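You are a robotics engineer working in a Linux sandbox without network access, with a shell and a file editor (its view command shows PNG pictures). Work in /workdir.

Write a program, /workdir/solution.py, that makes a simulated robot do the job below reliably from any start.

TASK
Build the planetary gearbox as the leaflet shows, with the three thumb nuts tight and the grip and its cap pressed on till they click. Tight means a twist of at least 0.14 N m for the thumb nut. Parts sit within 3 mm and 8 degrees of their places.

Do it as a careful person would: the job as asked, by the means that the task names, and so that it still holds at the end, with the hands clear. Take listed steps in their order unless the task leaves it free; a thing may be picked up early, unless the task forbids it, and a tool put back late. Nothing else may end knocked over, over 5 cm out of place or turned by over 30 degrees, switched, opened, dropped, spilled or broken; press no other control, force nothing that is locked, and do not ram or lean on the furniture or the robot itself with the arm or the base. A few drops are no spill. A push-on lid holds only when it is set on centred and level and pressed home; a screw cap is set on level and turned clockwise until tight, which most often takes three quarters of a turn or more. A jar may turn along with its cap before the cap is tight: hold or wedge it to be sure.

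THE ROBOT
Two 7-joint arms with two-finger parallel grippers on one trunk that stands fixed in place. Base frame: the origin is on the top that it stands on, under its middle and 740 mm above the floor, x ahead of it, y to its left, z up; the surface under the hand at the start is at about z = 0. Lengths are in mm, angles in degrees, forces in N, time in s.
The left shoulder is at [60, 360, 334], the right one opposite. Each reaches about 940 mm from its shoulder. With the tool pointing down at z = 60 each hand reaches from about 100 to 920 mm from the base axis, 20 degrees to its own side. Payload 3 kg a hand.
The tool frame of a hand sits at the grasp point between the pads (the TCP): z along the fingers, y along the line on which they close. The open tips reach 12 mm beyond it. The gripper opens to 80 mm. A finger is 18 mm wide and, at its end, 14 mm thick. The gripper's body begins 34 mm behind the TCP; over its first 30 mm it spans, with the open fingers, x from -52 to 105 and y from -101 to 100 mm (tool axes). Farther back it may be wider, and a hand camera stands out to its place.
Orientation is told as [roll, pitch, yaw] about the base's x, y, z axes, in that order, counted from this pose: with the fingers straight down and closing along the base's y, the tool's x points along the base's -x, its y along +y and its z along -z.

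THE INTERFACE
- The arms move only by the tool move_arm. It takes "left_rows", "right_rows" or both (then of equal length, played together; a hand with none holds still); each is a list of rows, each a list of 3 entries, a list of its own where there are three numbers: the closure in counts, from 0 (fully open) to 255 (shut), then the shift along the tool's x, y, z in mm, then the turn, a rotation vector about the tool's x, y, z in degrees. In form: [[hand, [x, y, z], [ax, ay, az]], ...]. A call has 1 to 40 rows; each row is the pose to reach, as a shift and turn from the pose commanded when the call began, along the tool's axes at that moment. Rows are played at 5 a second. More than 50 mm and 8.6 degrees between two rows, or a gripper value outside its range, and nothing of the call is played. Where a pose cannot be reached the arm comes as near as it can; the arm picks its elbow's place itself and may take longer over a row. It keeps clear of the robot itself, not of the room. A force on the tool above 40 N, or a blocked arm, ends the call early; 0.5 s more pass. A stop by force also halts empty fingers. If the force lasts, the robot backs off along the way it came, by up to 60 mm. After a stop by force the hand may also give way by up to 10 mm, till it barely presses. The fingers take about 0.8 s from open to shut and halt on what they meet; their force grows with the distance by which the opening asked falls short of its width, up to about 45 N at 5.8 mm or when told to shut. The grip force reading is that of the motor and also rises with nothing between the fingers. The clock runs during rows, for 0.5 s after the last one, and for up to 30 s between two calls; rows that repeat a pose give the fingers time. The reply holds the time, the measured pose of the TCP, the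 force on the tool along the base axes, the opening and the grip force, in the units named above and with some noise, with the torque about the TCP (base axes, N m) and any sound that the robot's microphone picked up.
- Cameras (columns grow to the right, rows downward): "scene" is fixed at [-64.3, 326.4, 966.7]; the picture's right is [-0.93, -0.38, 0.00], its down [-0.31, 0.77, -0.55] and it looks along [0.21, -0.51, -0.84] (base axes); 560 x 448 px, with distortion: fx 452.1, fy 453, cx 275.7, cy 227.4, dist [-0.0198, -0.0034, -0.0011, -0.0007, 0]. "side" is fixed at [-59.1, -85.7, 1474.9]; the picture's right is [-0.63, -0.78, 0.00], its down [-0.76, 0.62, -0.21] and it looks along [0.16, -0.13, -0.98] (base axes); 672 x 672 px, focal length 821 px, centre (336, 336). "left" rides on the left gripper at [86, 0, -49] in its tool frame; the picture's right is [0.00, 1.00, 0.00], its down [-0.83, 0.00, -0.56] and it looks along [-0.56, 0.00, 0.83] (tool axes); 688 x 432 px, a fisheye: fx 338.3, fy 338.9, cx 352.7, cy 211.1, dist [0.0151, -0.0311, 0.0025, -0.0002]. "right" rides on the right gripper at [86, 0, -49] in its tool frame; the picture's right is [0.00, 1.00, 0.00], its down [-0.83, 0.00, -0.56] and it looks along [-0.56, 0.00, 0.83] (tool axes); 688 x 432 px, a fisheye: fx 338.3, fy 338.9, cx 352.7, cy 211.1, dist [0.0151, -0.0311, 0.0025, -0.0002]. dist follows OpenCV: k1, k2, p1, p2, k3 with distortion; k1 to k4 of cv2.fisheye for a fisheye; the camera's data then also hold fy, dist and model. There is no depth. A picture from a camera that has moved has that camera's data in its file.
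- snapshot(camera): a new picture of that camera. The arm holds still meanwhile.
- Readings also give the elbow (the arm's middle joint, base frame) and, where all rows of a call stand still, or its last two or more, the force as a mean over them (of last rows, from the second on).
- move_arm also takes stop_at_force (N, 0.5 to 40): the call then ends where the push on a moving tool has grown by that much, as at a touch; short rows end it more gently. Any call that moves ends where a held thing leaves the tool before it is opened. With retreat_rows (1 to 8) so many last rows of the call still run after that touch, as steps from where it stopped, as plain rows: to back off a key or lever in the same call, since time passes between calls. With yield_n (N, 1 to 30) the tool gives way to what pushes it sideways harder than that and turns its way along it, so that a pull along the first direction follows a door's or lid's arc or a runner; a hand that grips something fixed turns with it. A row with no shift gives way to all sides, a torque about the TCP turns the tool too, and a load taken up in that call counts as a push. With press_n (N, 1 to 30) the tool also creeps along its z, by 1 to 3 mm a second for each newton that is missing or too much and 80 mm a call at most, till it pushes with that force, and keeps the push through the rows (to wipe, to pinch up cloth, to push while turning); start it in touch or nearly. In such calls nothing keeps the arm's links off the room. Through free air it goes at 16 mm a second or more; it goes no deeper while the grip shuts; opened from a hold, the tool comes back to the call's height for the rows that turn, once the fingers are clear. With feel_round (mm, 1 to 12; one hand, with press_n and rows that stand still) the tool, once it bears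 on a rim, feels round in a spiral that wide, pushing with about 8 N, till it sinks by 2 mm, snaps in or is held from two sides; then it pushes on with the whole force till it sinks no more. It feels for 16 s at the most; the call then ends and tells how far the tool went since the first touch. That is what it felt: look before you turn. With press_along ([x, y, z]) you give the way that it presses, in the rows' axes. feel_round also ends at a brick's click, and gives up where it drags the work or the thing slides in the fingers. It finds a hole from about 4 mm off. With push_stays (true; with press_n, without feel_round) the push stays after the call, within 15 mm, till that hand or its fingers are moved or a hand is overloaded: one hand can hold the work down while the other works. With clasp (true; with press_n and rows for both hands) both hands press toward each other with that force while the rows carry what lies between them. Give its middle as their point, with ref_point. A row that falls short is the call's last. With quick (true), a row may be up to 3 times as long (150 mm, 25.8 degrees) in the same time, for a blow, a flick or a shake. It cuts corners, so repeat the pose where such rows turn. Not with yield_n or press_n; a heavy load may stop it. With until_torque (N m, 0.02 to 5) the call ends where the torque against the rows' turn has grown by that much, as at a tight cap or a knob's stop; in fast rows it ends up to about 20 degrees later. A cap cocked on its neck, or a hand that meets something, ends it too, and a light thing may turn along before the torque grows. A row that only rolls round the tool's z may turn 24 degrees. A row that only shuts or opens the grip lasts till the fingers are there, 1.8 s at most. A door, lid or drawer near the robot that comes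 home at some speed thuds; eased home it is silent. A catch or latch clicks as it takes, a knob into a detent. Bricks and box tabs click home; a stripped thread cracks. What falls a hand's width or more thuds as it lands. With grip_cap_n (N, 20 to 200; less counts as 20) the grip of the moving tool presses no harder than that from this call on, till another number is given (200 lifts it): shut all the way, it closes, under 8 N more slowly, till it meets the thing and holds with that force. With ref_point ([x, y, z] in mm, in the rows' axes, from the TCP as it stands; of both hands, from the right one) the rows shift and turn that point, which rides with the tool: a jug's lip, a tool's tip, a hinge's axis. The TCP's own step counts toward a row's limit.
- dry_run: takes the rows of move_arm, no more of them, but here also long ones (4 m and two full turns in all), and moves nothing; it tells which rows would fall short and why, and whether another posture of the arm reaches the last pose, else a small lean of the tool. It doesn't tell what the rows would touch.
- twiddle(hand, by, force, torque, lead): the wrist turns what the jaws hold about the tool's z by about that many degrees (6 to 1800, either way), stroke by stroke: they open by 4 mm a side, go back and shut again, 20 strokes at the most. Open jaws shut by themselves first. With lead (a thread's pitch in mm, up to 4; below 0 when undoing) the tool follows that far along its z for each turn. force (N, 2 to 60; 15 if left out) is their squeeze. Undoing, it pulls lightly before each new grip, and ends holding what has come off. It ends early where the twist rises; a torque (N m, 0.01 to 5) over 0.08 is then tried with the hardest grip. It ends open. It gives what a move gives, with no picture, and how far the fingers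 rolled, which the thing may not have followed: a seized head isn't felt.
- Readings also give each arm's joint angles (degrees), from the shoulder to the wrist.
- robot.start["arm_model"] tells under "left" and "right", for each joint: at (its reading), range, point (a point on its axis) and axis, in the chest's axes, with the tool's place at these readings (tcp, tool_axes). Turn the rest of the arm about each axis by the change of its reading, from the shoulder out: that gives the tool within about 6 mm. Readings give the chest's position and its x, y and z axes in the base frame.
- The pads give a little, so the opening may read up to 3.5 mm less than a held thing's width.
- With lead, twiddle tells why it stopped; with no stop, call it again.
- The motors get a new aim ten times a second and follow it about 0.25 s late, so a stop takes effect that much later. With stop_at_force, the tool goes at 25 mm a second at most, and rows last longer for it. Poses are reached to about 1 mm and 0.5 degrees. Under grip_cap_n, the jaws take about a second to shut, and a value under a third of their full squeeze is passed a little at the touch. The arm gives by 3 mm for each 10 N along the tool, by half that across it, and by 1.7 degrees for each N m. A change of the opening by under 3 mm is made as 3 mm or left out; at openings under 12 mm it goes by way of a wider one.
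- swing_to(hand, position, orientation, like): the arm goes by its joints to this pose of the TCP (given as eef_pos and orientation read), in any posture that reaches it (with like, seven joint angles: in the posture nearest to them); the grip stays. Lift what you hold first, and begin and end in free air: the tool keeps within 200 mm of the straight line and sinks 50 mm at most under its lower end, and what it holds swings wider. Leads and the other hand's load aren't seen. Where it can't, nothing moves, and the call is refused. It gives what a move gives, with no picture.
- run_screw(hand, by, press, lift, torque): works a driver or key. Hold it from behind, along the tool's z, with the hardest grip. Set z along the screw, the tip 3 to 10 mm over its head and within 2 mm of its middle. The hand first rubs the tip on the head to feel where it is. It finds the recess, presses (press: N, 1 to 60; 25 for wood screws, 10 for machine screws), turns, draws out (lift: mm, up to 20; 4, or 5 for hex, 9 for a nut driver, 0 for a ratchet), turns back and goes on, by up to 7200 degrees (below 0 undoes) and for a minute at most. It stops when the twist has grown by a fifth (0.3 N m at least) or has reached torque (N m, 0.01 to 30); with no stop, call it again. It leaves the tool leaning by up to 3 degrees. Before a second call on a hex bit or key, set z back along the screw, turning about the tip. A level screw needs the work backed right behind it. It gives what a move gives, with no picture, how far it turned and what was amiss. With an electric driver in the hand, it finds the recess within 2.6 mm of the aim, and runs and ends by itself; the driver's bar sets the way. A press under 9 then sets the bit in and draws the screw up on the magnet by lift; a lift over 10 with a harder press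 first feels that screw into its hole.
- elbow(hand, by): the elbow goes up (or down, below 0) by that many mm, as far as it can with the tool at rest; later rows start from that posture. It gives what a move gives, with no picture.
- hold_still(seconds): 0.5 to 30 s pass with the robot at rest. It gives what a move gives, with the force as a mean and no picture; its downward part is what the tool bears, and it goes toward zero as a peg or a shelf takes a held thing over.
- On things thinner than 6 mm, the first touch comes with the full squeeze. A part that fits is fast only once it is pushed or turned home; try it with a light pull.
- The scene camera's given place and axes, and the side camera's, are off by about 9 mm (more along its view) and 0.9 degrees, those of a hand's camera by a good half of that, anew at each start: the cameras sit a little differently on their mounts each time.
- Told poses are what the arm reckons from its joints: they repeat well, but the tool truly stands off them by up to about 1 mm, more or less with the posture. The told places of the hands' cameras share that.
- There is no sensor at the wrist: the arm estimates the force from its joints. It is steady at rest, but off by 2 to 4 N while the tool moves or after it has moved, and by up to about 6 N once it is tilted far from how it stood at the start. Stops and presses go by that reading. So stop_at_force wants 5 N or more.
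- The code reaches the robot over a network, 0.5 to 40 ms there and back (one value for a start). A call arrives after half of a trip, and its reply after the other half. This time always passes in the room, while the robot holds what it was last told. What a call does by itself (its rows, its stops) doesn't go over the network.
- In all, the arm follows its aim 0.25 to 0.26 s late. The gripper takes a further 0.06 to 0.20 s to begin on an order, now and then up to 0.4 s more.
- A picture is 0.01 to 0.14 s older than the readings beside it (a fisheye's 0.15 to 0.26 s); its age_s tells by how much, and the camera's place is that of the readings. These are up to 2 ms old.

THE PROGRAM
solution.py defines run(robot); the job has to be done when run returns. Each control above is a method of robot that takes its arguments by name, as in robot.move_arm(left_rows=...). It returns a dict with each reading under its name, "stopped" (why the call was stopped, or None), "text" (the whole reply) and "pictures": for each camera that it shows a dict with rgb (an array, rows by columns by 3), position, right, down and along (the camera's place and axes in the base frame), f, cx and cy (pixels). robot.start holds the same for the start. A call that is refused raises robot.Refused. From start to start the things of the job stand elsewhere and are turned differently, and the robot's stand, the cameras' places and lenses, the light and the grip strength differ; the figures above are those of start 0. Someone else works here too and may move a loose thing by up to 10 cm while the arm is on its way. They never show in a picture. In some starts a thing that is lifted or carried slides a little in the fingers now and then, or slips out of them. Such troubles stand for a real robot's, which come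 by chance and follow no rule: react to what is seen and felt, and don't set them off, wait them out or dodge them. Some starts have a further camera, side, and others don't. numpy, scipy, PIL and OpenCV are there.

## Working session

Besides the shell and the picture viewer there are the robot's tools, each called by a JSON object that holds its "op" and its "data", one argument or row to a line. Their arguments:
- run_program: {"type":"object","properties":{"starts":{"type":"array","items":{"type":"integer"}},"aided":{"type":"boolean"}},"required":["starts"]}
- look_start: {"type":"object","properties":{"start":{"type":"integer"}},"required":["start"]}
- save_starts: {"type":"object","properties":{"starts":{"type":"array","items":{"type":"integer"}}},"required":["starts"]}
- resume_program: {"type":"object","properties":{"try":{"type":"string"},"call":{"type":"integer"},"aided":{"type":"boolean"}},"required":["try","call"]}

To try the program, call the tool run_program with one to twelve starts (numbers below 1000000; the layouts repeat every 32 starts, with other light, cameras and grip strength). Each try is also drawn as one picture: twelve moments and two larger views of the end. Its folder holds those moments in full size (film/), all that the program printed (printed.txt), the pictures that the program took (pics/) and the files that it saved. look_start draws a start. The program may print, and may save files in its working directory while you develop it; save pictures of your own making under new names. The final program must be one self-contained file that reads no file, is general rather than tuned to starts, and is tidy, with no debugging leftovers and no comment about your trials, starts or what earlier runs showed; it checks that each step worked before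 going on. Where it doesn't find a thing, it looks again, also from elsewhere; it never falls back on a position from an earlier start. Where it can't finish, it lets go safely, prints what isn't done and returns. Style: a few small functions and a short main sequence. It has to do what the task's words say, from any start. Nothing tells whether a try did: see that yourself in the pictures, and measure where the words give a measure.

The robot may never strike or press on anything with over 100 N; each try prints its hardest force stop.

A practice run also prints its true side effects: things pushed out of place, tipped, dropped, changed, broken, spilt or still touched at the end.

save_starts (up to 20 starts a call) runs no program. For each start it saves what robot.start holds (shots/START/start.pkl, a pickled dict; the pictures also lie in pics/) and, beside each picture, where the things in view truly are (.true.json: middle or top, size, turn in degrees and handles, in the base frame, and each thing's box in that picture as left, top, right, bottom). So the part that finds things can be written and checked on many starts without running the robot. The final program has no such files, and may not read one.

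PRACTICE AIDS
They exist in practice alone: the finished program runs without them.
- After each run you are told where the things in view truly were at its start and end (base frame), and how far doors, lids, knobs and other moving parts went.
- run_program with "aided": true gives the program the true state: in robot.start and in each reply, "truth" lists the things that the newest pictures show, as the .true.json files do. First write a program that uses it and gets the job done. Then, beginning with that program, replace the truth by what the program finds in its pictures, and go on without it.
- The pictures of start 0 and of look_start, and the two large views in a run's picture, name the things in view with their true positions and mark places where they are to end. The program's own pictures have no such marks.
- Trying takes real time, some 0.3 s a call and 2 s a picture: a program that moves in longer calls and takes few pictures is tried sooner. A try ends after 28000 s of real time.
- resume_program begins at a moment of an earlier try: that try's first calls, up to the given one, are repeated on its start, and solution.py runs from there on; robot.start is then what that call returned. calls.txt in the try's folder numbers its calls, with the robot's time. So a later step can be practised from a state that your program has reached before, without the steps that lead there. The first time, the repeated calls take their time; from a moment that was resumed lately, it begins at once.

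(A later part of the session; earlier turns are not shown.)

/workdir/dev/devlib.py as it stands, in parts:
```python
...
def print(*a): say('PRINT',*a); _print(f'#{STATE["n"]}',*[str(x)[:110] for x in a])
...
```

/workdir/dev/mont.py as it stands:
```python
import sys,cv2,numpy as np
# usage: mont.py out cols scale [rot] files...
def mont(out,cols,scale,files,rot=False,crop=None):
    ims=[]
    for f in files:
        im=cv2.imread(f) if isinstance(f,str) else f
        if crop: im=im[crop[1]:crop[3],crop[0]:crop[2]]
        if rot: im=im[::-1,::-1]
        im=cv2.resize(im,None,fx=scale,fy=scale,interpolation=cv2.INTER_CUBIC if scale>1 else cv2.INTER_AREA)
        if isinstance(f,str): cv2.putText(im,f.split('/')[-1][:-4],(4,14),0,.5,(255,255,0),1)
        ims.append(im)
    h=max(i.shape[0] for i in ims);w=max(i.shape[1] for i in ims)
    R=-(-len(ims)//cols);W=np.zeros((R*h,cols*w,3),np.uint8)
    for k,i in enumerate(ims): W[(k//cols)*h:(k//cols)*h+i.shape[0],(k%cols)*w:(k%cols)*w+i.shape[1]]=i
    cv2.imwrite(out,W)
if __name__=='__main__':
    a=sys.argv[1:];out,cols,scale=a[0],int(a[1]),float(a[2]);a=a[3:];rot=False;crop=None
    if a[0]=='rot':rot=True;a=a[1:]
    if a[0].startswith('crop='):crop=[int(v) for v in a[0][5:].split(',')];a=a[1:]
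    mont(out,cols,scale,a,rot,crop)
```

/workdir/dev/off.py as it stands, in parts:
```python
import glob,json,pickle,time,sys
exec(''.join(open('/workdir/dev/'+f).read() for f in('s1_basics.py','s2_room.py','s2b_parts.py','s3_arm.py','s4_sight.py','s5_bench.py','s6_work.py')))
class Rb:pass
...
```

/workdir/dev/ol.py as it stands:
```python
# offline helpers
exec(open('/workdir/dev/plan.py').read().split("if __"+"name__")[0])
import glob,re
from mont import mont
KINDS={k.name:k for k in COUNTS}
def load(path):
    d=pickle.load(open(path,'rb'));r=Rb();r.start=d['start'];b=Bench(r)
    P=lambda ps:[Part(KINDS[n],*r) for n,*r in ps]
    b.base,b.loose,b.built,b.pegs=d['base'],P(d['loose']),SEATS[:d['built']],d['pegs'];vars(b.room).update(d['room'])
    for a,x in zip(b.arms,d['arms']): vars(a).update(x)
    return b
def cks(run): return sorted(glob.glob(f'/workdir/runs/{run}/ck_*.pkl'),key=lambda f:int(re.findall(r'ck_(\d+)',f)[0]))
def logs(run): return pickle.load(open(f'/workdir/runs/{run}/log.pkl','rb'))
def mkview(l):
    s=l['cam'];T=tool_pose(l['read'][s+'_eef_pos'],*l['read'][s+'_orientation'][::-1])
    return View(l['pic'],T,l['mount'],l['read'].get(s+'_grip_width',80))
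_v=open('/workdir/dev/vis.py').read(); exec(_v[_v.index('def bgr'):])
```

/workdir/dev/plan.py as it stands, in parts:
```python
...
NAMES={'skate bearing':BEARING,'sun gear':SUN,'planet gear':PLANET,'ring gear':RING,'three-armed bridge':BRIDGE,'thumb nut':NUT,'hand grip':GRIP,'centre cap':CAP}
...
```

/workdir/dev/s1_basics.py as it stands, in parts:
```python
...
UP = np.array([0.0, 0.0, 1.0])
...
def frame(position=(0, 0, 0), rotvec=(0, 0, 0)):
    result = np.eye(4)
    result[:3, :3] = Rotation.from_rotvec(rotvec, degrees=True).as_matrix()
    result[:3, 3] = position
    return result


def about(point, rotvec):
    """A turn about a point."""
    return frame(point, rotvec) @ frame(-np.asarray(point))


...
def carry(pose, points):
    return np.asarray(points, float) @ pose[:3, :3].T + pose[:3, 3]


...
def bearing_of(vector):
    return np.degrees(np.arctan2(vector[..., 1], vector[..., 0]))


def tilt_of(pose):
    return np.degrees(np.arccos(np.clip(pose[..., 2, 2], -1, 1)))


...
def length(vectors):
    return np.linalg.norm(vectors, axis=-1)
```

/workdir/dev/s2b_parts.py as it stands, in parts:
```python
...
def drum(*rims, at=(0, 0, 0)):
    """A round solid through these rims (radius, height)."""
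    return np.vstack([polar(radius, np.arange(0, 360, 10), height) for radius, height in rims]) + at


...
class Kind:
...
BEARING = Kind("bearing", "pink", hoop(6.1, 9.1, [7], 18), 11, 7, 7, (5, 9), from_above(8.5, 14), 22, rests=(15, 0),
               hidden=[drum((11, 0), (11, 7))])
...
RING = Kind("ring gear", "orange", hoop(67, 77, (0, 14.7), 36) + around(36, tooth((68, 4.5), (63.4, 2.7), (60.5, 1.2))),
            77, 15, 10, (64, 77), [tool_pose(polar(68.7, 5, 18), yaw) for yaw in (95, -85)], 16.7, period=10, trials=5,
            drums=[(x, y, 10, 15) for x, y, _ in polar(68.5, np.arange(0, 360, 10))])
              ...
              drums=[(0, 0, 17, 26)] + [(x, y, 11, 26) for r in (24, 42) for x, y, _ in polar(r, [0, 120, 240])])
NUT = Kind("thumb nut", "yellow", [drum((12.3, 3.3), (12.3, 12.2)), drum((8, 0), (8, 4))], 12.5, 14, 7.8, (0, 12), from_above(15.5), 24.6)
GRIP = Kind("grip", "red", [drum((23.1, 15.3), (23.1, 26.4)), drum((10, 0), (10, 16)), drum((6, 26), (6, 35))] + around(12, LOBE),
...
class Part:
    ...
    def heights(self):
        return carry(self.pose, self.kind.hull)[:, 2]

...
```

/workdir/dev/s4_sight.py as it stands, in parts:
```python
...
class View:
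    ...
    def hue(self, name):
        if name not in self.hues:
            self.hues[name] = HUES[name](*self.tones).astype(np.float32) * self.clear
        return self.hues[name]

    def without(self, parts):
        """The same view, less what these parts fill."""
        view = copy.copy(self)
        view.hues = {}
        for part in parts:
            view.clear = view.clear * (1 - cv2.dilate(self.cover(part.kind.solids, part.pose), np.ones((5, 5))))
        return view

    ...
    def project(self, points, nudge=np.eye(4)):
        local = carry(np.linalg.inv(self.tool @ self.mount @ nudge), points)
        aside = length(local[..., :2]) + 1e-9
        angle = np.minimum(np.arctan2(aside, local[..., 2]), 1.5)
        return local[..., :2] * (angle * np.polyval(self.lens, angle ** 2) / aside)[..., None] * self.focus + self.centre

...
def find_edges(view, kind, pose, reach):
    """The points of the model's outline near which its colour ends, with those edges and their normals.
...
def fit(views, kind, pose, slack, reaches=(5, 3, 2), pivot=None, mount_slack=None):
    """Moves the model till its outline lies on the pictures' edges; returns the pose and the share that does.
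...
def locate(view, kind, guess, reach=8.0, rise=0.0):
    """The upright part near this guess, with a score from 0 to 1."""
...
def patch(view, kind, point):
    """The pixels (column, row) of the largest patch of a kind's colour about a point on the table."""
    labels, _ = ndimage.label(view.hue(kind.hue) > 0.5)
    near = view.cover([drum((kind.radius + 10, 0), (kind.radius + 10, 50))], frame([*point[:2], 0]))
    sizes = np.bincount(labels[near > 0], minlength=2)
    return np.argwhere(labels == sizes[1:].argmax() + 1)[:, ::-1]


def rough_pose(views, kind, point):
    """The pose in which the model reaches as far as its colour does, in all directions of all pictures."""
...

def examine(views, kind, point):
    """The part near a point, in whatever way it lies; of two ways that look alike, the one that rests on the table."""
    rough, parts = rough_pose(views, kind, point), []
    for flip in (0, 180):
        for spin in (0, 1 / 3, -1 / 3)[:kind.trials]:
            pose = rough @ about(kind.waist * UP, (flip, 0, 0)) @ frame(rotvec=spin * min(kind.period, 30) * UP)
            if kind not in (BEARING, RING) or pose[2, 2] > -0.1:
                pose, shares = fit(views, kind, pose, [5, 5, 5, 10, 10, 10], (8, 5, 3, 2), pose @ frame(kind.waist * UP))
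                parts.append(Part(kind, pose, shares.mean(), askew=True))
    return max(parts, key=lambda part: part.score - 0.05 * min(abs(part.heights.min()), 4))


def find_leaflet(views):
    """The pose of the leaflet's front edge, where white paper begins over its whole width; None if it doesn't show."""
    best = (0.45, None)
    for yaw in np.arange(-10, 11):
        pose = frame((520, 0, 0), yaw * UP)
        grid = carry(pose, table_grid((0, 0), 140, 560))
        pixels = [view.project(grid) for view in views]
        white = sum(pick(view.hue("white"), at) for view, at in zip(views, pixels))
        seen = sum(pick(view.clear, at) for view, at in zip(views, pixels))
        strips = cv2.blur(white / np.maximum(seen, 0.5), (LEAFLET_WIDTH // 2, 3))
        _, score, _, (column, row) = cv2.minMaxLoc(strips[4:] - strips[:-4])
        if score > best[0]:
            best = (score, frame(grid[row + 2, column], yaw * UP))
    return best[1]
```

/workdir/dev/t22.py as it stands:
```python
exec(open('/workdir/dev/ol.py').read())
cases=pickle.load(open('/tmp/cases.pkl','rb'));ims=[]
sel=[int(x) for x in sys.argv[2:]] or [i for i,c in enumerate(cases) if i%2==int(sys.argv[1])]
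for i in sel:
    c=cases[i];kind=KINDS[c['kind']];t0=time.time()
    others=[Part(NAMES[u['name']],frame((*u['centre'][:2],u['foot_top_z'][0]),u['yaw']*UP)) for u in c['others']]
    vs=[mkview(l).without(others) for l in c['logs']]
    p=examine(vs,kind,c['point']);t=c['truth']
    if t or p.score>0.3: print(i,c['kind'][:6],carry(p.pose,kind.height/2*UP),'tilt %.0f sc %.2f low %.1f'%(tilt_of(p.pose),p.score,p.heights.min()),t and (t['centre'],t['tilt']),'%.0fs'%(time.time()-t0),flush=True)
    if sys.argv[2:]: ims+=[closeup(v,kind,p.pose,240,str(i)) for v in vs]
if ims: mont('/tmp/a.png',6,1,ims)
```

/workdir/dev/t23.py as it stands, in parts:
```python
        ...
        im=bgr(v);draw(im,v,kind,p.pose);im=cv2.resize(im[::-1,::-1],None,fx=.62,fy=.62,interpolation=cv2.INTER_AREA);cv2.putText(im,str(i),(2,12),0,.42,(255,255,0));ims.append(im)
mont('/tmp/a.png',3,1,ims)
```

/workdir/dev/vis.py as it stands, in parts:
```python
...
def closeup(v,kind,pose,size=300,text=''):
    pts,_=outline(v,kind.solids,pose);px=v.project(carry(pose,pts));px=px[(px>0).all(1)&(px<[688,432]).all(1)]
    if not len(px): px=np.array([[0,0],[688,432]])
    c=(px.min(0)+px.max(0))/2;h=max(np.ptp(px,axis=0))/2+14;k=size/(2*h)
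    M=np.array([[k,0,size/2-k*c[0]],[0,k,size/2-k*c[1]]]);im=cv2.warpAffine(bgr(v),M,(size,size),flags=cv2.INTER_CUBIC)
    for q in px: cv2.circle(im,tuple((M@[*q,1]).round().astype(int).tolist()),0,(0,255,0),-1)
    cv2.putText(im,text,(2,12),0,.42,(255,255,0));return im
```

```bash
cd /workdir/dev; cat > t24.py <<'EOF'
exec(open('/workdir/dev/ol.py').read())
cases=pickle.load(open('/tmp/cases.pkl','rb'));data=[]
for i in (0,2,5,30,32,34,35,71,72,73,74,75):
    c=cases[i];vs=[mkview(l) for l in c['logs']];p=examine(vs,NUT,c['point']);t=tilt_of(p.pose);m=carry(p.pose,7.8*UP)
    if t<30: data.append(('up',vs,frame([*m[:2],0])))
    elif t>150: data.append(('down',vs,frame([*m[:2],14],(180,0,0))))
    else: data.append(('side',vs,p.pose))
for run in ('101','115','119'):
    for l in logs('018_start'+run):
        f=[f for f in l.get('fits',[]) if f[0]=='thumb nut']
        if f and l['tag']=='pick_up' and l['read'][l['cam']+'_grip_width']<27:
            data.append(('hand',[mkview(l)],frame([*f[-1][1][:2,3],0])))
def model(x):
    r,lo,cl,top,ct,R=x
    return Kind('n','yellow',[drum((R-cl,lo),(R,lo+cl),(R,top-ct),(R-ct,top)),drum((r,0),(r,lo+1))],12.5,14,9,(0,12))
def cost(x,show=False):
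    K=model(x);out={}
    for tag,vs,p in data:
        q,sh=fit(vs,K,p,[3,3,0,0,0,0] if tag!='side' else [3,3,3,5,5,0],(4,2))
        e=[]
        for v in vs:
            pts,edges,n,cnt=find_edges(v,K,q,4);e.append(np.minimum(abs(((v.project(carry(q,pts))-edges)*n).sum(1)),2.5))
        out.setdefault(tag,[]).append((np.concatenate(e).mean(),sh.mean(),(np.linalg.inv(vs[0].tool)@q)[0,3]))
    if show: print(x,{k:np.mean(v,0).round(2).tolist() for k,v in out.items()},flush=True)
    return sum(np.mean(v,0)[0] for v in out.values())
x=np.array([7.5,4.3,.5,13.7,.5,12.4]);best=cost(x,True)
for step in (.6,.6,.3):
    for k in range(6):
        for s in (step,-step):
            y=x.copy();y[k]+=s
            if y[k]<0: continue
            c=cost(y)
            if c<best: best,x=c,y;break
    cost(x,True)
cost(np.array([8,3.3,0,12.2,0,12.3]),True)
EOF
OMP_NUM_THREADS=1 python3 t24.py
```

```text
[ 7.5  4.3  0.5 13.7  0.5 12.4] {'down': [0.44, 0.99, -1.02], 'up': [0.49, 0.99, 2.69], 'side': [0.48, 1.0, -3.91], 'hand': [1.26, 0.63, -0.15]}
[ 7.5  3.7  0.5 14.3  0.5 12.4] {'down': [0.57, 1.0, -1.02], 'up': [0.6, 0.99, 2.76], 'side': [0.58, 0.97, -4.14], 'hand': [0.62, 0.65, -0.58]}
[ 7.5  3.7  0.5 14.3  0.5 12.4] {'down': [0.57, 1.0, -1.02], 'up': [0.6, 0.99, 2.76], 'side': [0.58, 0.97, -4.14], 'hand': [0.62, 0.65, -0.58]}
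[ 7.8  4.   0.5 14.3  0.5 12.4] {'down': [0.48, 1.0, -1.05], 'up': [0.56, 0.99, 2.75], 'side': [0.46, 1.0, -4.11], 'hand': [0.84, 0.61, -0.43]}
[ 8.   3.3  0.  12.2  0.  12.3] {'down': [0.92, 0.95, -0.81], 'up': [0.92, 0.96, 2.56], 'side': [0.81, 0.94, -3.11], 'hand': [0.99, 0.82, -1.19]}
```

```bash
cd /workdir/dev; python3 - <<'EOF'
def sub(path, old, new, count=1):
    t=open(path).read(); assert t.count(old)>=1, (path, old); open(path,'w').write(t.replace(old,new,count))
sub('s2b_parts.py','[drum((12.3, 3.3), (12.3, 12.2)), drum((8, 0), (8, 4))], 12.5, 14, 7.8,','[drum((11.9, 4), (12.4, 4.5), (12.4, 13.4), (11.9, 14)), drum((7.8, 0), (7.8, 5))],\n           12.5, 14, 9,')
sub('s4_sight.py','''    """The pixels (column, row) of the largest patch of a kind's colour about a point on the table."""''','''    """The pixels (column, row) of the patch of a kind's colour that lies most plainly about a point on the table."""''')
sub('s4_sight.py','''    sizes = np.bincount(labels[near > 0], minlength=2)
    return np.argwhere(labels == sizes[1:].argmax() + 1)[:, ::-1]
''','''    inside, sizes = (np.bincount(values, minlength=labels.max() + 2)[1:] for values in (labels[near > 0], labels.ravel()))
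    return np.argwhere(labels == np.argmax(inside ** 3 / (sizes + 1) ** 2) + 1)[:, ::-1]
''')
EOF
export OMP_NUM_THREADS=1; python3 t22.py 0 0 1 2 3 4 5 6 13 14 30 31 32 33 34 35 46 71 72 73 74 75 76 | tr -s ' '
cat > t25.py <<'EOF'
exec(open('/workdir/dev/ol.py').read())
for run in ('101','103','115','119'):
    out=[]
    for l in logs('018_start'+run):
        f=[f for f in l.get('fits',[]) if f[0]=='thumb nut']
        if not f: continue
        v=mkview(l)
        if l['tag']=='pick_up' and l['read'][l['cam']+'_grip_width']<27:
            p,s=fit([v],NUT,f[-1][1],[1,1,0,0,0,0]);held=np.linalg.inv(v.tool)@p;out.append('| %.2f x%.1f'%(s[0],held[0,3]))
        if l['tag']=='see_hold':
            t=min([t for t in l['truth'] if 'thumb' in t['name']],key=lambda t:length(np.array(t['centre'])-v.tool[:3,3]))
            others=[Part(NAMES[u['name']],frame((*u['centre'][:2],u['foot_top_z'][0]),u['yaw']*UP)) for u in l['truth'] if u is not t and u['name'] in NAMES and NAMES[u['name']].hue=='yellow']
            w=v.without(others);p,_=fit([w],NUT,v.tool@held,[0,0,5,0,0,0],(20,10,4));p,s=fit([w],NUT,p,[0,0,5,0,0,0],(3,2))
            out.append('>%.2f dz%.1f'%(s[0],p[2,3]-t['centre'][2]+7))
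    print(run,*out)
EOF
python3 t25.py
```

```text
0 thumb [507.7 492.5 7.2] tilt 151 sc 0.98 low -4.7 None 1s
1 thumb [515.2 486.7 2.9] tilt 23 sc 0.98 low -6.6 None 1s
2 thumb [513.6 485.6 7.3] tilt 151 sc 0.99 low -4.6 None 1s
3 thumb [494.2 461. 3.2] tilt 30 sc 0.93 low -6.7 None 1s
4 thumb [487.8 464.1 7.1] tilt 164 sc 0.87 low -2.9 None 1s
5 thumb [487.3 484.3 3.2] tilt 27 sc 0.99 low -6.6 ([487.0, 484.0, 7.0], 180) 1s
6 cap [517.5 477.3 10.6] tilt 89 sc 0.96 low -0.4 ([517.0, 477.0, 11.0], 90) 1s
13 cap [ 126.2 -138. 9.5] tilt 117 sc 0.50 low -1.8 None 1s
14 cap [ 72.9 -553.7 60.1] tilt 26 sc 0.88 low 48.5 None 1s
30 thumb [489.6 466.2 11.4] tilt 151 sc 0.98 low -0.4 ([490.0, 465.0, 7.0], 0) 1s
31 thumb [488.1 462.4 6.7] tilt 12 sc 0.95 low -1.7 ([488.0, 462.0, 7.0], 0) 1s
32 thumb [491.7 471.3 11.5] tilt 154 sc 0.97 low 0.1 ([493.0, 472.0, 7.0], 0) 1s
33 thumb [493.9 465.1 7.4] tilt 5 sc 0.98 low -0.2 ([494.0, 465.0, 7.0], 0) 1s
34 thumb [487.7 460.9 11.7] tilt 152 sc 0.98 low -0.1 ([488.0, 459.0, 7.0], 0) 1s
35 thumb [484.7 463.3 11.3] tilt 159 sc 0.97 low 0.5 ([485.0, 462.0, 7.0], 0) 1s
46 cap [ 299.2 -136.7 8.2] tilt 147 sc 0.55 low -1.7 None 1s
71 thumb [531.9 401.1 6.2] tilt 177 sc 1.00 low -1.3 ([532.0, 401.0, 7.0], 180) 1s
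72 thumb [531.9 401. 6.7] tilt 179 sc 1.00 low -0.6 ([532.0, 401.0, 7.0], 180) 1s
73 thumb [466. 411.6 12.3] tilt 90 sc 1.00 low -0.1 ([466.0, 411.0, 13.0], 90) 1s
74 thumb [202.4 4.8 11.1] tilt 160 sc 0.98 low 0.5 ([202.0, 5.0, 7.0], 0) 1s
75 thumb [197.5 -15.7 11.1] tilt 156 sc 1.00 low -0.1 ([197.0, -15.0, 7.0], 0) 1s
76 thumb [197.4 -13.3 10.9] tilt 150 sc 0.96 low -1.1 ([197.0, -15.0, 7.0], 0) 1s
101 | 0.59 x-1.1 >0.58 dz-1.5 | 0.44 x-0.4 >0.41 dz-0.3 | 0.77 x-0.8 >0.52 dz-1.2
103 | 0.85 x-0.2 | 0.80 x-0.3 | 0.84 x-1.4 >0.77 dz-2.8 | 0.87 x-0.1 >0.87 dz-0.7 >0.91 dz-1.2 | 1.00 x0.9 >0.81 dz0.5 >0.78 dz0.6 | 1.00 x0.3 >0.84 dz-0.0 >0.84 dz-0.5 | 0.97 x-11.3 >1.00 dz-1.5 | 0.98 x-0.4 >0.83 dz-0.4 >0.84 dz-0.5 >0.81 dz-0.9
115 | 0.47 x-0.3 >0.60 dz-1.0 | 0.88 x-0.5 >0.77 dz-2.2 | 0.59 x-1.3 >0.69 dz-3.0 | 1.00 x-10.9 >0.99 dz-1.2 | 0.58 x-2.1 >0.86 dz-3.3
119 | 0.64 x-0.4 >0.57 dz-0.6 | 0.64 x-1.4 >0.62 dz-3.9 | 0.75 x-1.6 >0.70 dz-3.1
```

```bash
cd /workdir/dev; python3 - <<'EOF'
t=open('s4_sight.py').read()
a=t.index('def examine'); b=t.index('def find_leaflet')
t=t[:a]+'''def examine(views, kind, point):
    """The part near a point, in whatever way it lies; of ways that look alike, one that rests flat on the table."""
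    rough, flip = rough_pose(views, kind, point), about(kind.waist * UP, (180, 0, 0))
    x, y, _ = carry(rough, kind.waist * UP)
    level = frame((x, y, 0), bearing_of(rough[:3, 0]) * UP)
    guesses = [(rough, 1), (rough @ flip, 1), (frame((kind.height - 2 * kind.waist) * UP) @ level @ flip, 0)] \\
        + [(frame(rest * UP) @ level, 0) for rest in kind.rests]
    found = []
    for guess, free in guesses:
        for spin in (0, 1 / 3, -1 / 3)[:kind.trials if kind not in (BEARING, RING) or guess[2, 2] > -0.1 else 0]:
            pose = guess @ frame(rotvec=spin * min(kind.period, 30) * UP)
            pose, shares = fit(views, kind, pose, [5, 5, 5 * free, 10 * free, 10 * free, 10], (8, 5, 3, 2),
                               pose @ frame(kind.waist * UP))
            part = Part(kind, pose, shares.mean(), askew=free or pose[2, 2] < 0)
            found.append((part.score - free * 0.04 * min(2 + abs(part.heights.min()), 5), part))
    return max(found, key=lambda entry: entry[0])[1]


'''+t[b:]
open('s4_sight.py','w').write(t)
EOF
sed -i "s/'tilt %.0f sc/'A' if p.askew else '-','tilt %.0f sc/" t22.py
cat > t25.py <<'EOF'
exec(open('/workdir/dev/ol.py').read())
M={'old':[drum((12.3,4),(12.3,13.4)),drum((7,0),(7,4))],'true':NUT.solids,'mid':[drum((11.9,4),(12.4,4.5),(12.4,12.6),(11,13.8)),drum((7.8,0),(7.8,5))]}
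LL={run:logs('018_start'+run) for run in ('101','115','119')}
for name,so in M.items():
  K=Kind('n','yellow',so,12.5,14,9,(0,12));out=[]
  for run,L in LL.items():
    for i,l in enumerate(L):
        f=[f for f in l.get('fits',[]) if f[0]=='thumb nut']
        if not f: continue
        v=mkview(l)
        if l['tag']=='pick_up' and l['read'][l['cam']+'_grip_width']<27:
            v0,v1=mkview(L[i-2]),mkview(L[i-1]);p0=locate(v0,K,frame([*f[-1][1][:2,3],0])).pose
            p1,_=fit([v0,v1],K,p0,[5,5,1,0,0,0]);p,s=fit([v],K,v.tool@np.linalg.inv(v1.tool)@p1,[1,1,0,0,0,0]);held=np.linalg.inv(v.tool)@p
            X=lambda q,w:(np.linalg.inv(w.tool)@q)[0,3]
            if abs(held[0,3])<5: out.append('\n  x %.1f %.1f %.1f z %.1f sh %.2f'%(X(p0,v1),X(p1,v1),held[0,3],p1[2,3],s[0]))
        if l['tag']=='see_hold' and abs(held[0,3])<5:
            t=min([t for t in l['truth'] if 'thumb' in t['name']],key=lambda t:length(np.array(t['centre'])-v.tool[:3,3]))
            others=[Part(NAMES[u['name']],frame((*u['centre'][:2],u['foot_top_z'][0]),u['yaw']*UP)) for u in l['truth'] if u is not t and u['name'] in NAMES and NAMES[u['name']].hue=='yellow']
            w=v.without(others);p,_=fit([w],K,v.tool@held,[0,0,5,0,0,0],(20,10,4));p,s=fit([w],K,p,[0,0,5,0,0,0],(3,2))
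            out.append('> %.2f slide %.1f dz %.1f'%(s[0],(v.tool@held)[2,3]-p[2,3],p[2,3]-t['centre'][2]+7))
  print(name,*out)
EOF
export OMP_NUM_THREADS=1; (python3 t25.py > /tmp/pb.txt 2>&1 &) ; python3 t22.py 0 0 1 2 3 4 5 6 24 27 30 31 32 35 50 52 56 58 62 66 67 68 69 70 71 73 74 76 81 83 95 99 101 103 | tr -s ' '; cat /tmp/pb.txt
```

```text
0 thumb [508.9 493.2 7. ] A tilt 180 sc 1.00 low -0.0 None 1s
1 thumb [514.7 486.4 7. ] A tilt 180 sc 0.99 low -0.0 None 1s
2 thumb [514.8 486.4 7. ] A tilt 180 sc 0.99 low -0.0 None 1s
3 thumb [493.2 460.6 7. ] A tilt 180 sc 0.96 low 0.0 None 1s
4 thumb [488.4 464.5 7. ] A tilt 180 sc 0.95 low -0.0 None 1s
5 thumb [486.8 484. 7. ] A tilt 180 sc 0.99 low -0.0 ([487.0, 484.0, 7.0], 180) 1s
6 cap [517.5 477.3 10.6] A tilt 89 sc 0.96 low -0.4 ([517.0, 477.0, 11.0], 90) 1s
24 grip [566.8 360.7 21.2] A tilt 33 sc 0.91 low 1.1 ([566.0, 360.0, 21.0], 34) 2s
27 grip [345.6 482.6 17.5] - tilt 0 sc 0.99 low 0.0 ([345.0, 483.0, 18.0], 0) 2s
30 thumb [490.2 465.1 7. ] - tilt 0 sc 0.99 low 0.0 ([490.0, 465.0, 7.0], 0) 1s
31 thumb [487.6 462.3 7. ] - tilt 0 sc 0.98 low 0.0 ([488.0, 462.0, 7.0], 0) 1s
32 thumb [492.8 471.9 7. ] - tilt 0 sc 0.99 low 0.0 ([493.0, 472.0, 7.0], 0) 1s
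35 thumb [485.3 462.4 7. ] - tilt 0 sc 0.99 low 0.0 ([485.0, 462.0, 7.0], 0) 1s
50 cap [ 374.1 -355.7 7.5] - tilt 0 sc 1.00 low 0.0 ([374.0, -356.0, 8.0], 0) 1s
52 cap [ 411.1 -355.3 7.5] A tilt 180 sc 1.00 low 0.6 ([411.0, -355.0, 8.0], 180) 1s
56 grip [430.3 553.6 18. ] A tilt 159 sc 0.89 low -0.5 None 2s
58 grip [378. 403.4 17.5] A tilt 180 sc 0.98 low 0.0 None 2s
62 planet [338.9 300.6 19.2] A tilt 21 sc 0.99 low 0.2 None 2s
66 bearin [354.7 -43.5 3.5] - tilt 0 sc 0.95 low 0.0 None 1s
67 sun ge [370.4 274.7 31. ] A tilt 48 sc 0.97 low 0.2 None 2s
68 sun ge [ 395. -332.1 22.5] - tilt 0 sc 0.96 low 0.0 None 2s
69 bridge [294.8 473. 18.5] A tilt 12 sc 0.98 low -0.0 None 2s
70 bridge [369.8 484.4 13. ] - tilt 0 sc 0.99 low 0.0 None 2s
71 thumb [531.8 401. 7. ] A tilt 180 sc 1.00 low -0.0 ([532.0, 401.0, 7.0], 180) 1s
73 thumb [466. 411.6 12.3] A tilt 90 sc 1.00 low -0.1 ([466.0, 411.0, 13.0], 90) 1s
74 thumb [202.3 5.8 7. ] - tilt 0 sc 1.00 low 0.0 ([202.0, 5.0, 7.0], 0) 1s
76 thumb [197.3 -14.8 7. ] - tilt 0 sc 0.99 low 0.0 ([197.0, -15.0, 7.0], 0) 1s
81 cap [ 491.4 -482.3 7.5] A tilt 180 sc 0.95 low 0.6 ([491.0, -482.0, 8.0], 180) 1s
83 grip [ 491.5 -485.1 17.5] A tilt 180 sc 0.97 low 0.0 ([491.0, -485.0, 18.0], 180) 2s
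95 planet [489.8 315.8 12. ] - tilt 0 sc 1.00 low 0.0 ([490.0, 316.0, 12.0], 0) 2s
99 bearin [467.2 292.2 3.5] - tilt 0 sc 0.99 low 0.0 ([467.0, 292.0, 4.0], 0) 1s
101 bridge [323. 440.4 29.5] A tilt 77 sc 0.96 low -0.6 ([321.0, 439.0, 40.0], 76) 2s
103 ring g [262.8 90.5 7.5] - tilt 0 sc 0.88 low 0.0 ([263.0, 90.0, 8.0], 0) 3s
old 
  x 0.3 -0.7 -0.9 z -1.4 sh 0.69 > 0.70 slide 0.3 dz -1.8 
  x -0.3 -0.5 -0.6 z -0.2 sh 0.61 > 0.35 slide 0.8 dz -1.0 
  x -0.2 -1.0 -1.1 z -1.2 sh 0.82 > 0.61 slide 0.1 dz -1.5 
  x 0.4 -0.4 -0.6 z -1.0 sh 0.59 > 0.58 slide 0.9 dz -2.1 
  x -2.0 -1.0 0.6 z 1.3 sh 0.17 > 0.18 slide 2.7 dz -1.4 
  x -0.1 -1.4 -1.4 z -1.9 sh 0.68 > 0.71 slide 1.3 dz -2.7 
  x 0.1 -1.4 -2.1 z -1.8 sh 0.69 > 0.84 slide 0.5 dz -3.1 
  x 0.4 -0.6 -0.7 z -1.2 sh 0.75 > 0.58 slide 0.5 dz -1.2 
  x 0.3 -1.1 -1.4 z -1.8 sh 0.80 > 0.61 slide 1.4 dz -3.5 
  x -0.3 -1.7 -1.9 z -2.0 sh 0.85 > 0.65 slide 0.8 dz -2.9
true 
  x 0.5 0.3 0.2 z -0.4 sh 0.58 > 0.59 slide -0.1 dz -0.4 
  x -0.2 -0.3 -0.4 z -0.3 sh 0.44 > 0.42 slide 0.0 dz -0.3 
  x -0.0 -1.1 -1.2 z -1.5 sh 0.80 > 0.51 slide -0.3 dz -1.5 
  x 0.5 -0.1 -0.1 z -0.8 sh 0.46 > 0.59 slide -0.1 dz -0.9 
  x 1.3 1.7 1.8 z 0.6 sh 0.17 > 0.23 slide 2.1 dz -1.5 
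  x -0.0 -1.4 -1.4 z -2.0 sh 0.57 > 0.67 slide 1.5 dz -3.1 
  x 0.2 -0.4 -0.6 z -0.8 sh 0.59 > 0.56 slide 1.1 dz -2.6 
  x 0.6 -0.7 -0.8 z -1.5 sh 0.66 > 0.57 slide -0.1 dz -0.9 
  x 0.5 -1.2 -1.7 z -2.0 sh 0.62 > 0.62 slide 1.7 dz -4.0 
  x -0.2 -1.8 -1.9 z -2.2 sh 0.79 > 0.70 slide 1.0 dz -3.3
mid 
  x 0.0 -0.9 -1.0 z -1.4 sh 0.79 > 0.85 slide 0.0 dz -1.5 
  x -0.4 -0.7 -0.6 z -0.6 sh 0.49 > 0.52 slide 0.3 dz -0.9 
  x -0.3 -0.9 -0.9 z -1.2 sh 0.98 > 0.58 slide -0.2 dz -1.2 
  x 0.2 -1.0 -0.9 z -1.7 sh 0.66 > 0.79 slide -0.0 dz -1.8 
  x -2.5 -0.0 0.1 z 1.5 sh 0.14 > 0.21 slide 4.3 dz -2.8 
  x -0.3 -1.5 -1.3 z -1.9 sh 0.81 > 0.76 slide 0.8 dz -2.3 
  x -0.2 -1.4 -1.5 z -1.6 sh 0.78 > 0.93 slide 0.4 dz -2.6 
  x 0.2 -0.7 -0.7 z -1.4 sh 0.98 > 0.80 slide -0.0 dz -0.9 
  x 0.2 -1.1 -1.3 z -1.7 sh 0.89 > 0.62 slide 1.1 dz -3.1 
  x -0.4 -1.7 -1.7 z -2.1 sh 0.98 > 0.69 slide 0.2 dz -2.4
```

```bash
cd /workdir/runs; for s in 101 115 119; do echo "$s: $(grep -E "fit pick_up.*share \[[0-9.]+ +[0-9. ]+\]" 018_start$s/out.txt | sed -E 's/.*pick_up ([a-z]{3}).*moved \[([^]]*)\] in tool \[ *([-0-9.]+).*/\1 \2 \3/' | awk '{printf "%s z%s x%s, ",$1,$4,$5}')"; done
cd ../dev; cat > t26.py <<'EOF'
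exec(open('/workdir/dev/ol.py').read())
ims=[]
for run in ('119','115'):
    L=logs('018_start'+run)
    for i,l in enumerate(L):
        f=[f for f in l.get('fits',[]) if f[0]=='thumb nut']
        if f and l['tag']=='pick_up' and l['read'][l['cam']+'_grip_width']>27 and len(ims)<8:
            v0,v1=mkview(L[i-1]),mkview(l);p0=locate(v0,NUT,frame([*f[-1][1][:2,3],0])).pose
            ims.append(closeup(v1,NUT,p0,340,run));w=copy.copy(v1);w.rgb=255*v1.hue('yellow')[...,None].repeat(3,2)*.8+4;ims.append(closeup(w,NUT,p0,340,run))
mont('/tmp/a.png',4,1,ims)
EOF
python3 t26.py
```

```text
101: bea z-0.53 x-0.7, bea z0.35 x0.71, bea z-0.47 x-0.3, bea z-0.28 x-0.34, sun z0.81 x-19.97, sun z-0.24 x-0.03, pla z-0.2 x0., pla z0.21 x-0.51, pla z-0.41 x-21.04, pla z0.1 x-0.17, rin z-0.01 x0.12, bri z0.04 x-24.26, thu z-1.4 x-0.71, thu z-0.25 x-0.49, thu z-1.23 x-1.04, gri z1.31 x0.85, cap z-0.28 x0.11, 
115: bea z-1.5 x-1.49, bea z-0.82 x-0.14, bea z-1.38 x-0.87, bea z-1.42 x-1.11, bea z-1.59 x-1.93, sun z-0.11 x-0.21, pla z-0.04 x0.02, pla z-1.43 x-1.06, pla z-1.52 x-1.42, rin z-0.34 x-0.46, bri z-0.55 x23.99, thu z-0.98 x-0.4, thu z-2.13 x-2.02, thu z-1.86 x-1.43, thu z0.78 x-10.87, thu z-1.92 x-1.44, gri z0.27 x0.45, cap z-0.51 x-0.37, 
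119: bea z-0.56 x-0.73, bea z-0.2 x-0.26, bea z-0.32 x-0.27, bea z-0.42 x-0.1, bea z-0.91 x-1.07, bea z-0.66 x-0.4, bea z-0.89 x-0.56, bea z-0.59 x-0.26, bea z-0.17 x-0.53, sun z-0.36 x-0.21, pla z-0.97 x-0.78, pla z-0.53 x-0.4, pla z-0.67 x-0.19, rin z-1.25 x-0.97, bri z-0.83 x24.18, thu z-1.23 x-0.61, thu z-1.78 x-1.15, thu z-2.02 x-1.72, gri z0.26 x0.83, cap z-1.17 x-1.24, 
```

View /tmp/a.png

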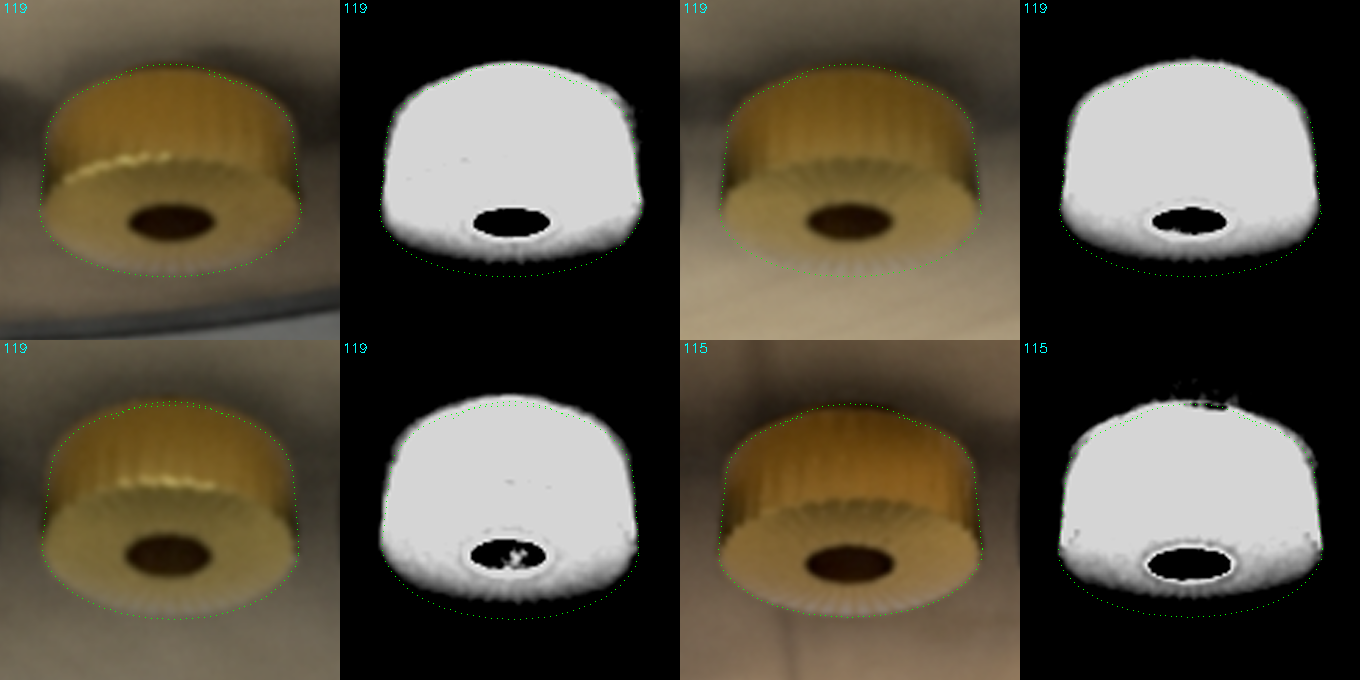

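```bash
cd /workdir/dev; ls; wc -l s*.py; cat mk.sh
```

```text
ba.py
cal23_left.pkl
cal23_right.pkl
cam.py
devlib.py
e1.py
e10.py
e11.py
e12.py
e13.py
e14.py
e2.py
e3.py
e4.py
e5.py
e6.py
e7.py
e8.py
e9.py
lay.py
layouts.pkl
lib0.py
mk.sh
mont.py
off.py
ol.py
old
ovl.py
plan.py
plan.txt
plan1.txt
plan2.txt
prof.py
s1_basics.py
s2_room.py
s2b_parts.py
s3_arm.py
s4_sight.py
s5_bench.py
s6_work.py
sh.py
shapefit.py
t1.py
t10.py
t11.py
t12.py
t13.py
t14.py
t15.py
t16.py
t17.py
t18.py
t19.py
t2.py
t20.py
t21.py
t22.py
t23.py
t24.py
t25.py
t26.py
t3.py
t4.py
t5.py
t6.py
t7.py
t8.py
t9.py
vis.py
   78 s1_basics.py
   73 s2_room.py
  130 s2b_parts.py
  308 s3_arm.py
  268 s4_sight.py
  221 s5_bench.py
  343 s6_work.py
   15 sh.py
   40 shapefit.py
 1476 total
#!/bin/bash
cd /workdir/dev; cat s1_basics.py s2_room.py s2b_parts.py s3_arm.py s4_sight.py s5_bench.py s6_work.py "$@" > /workdir/solution.py
```

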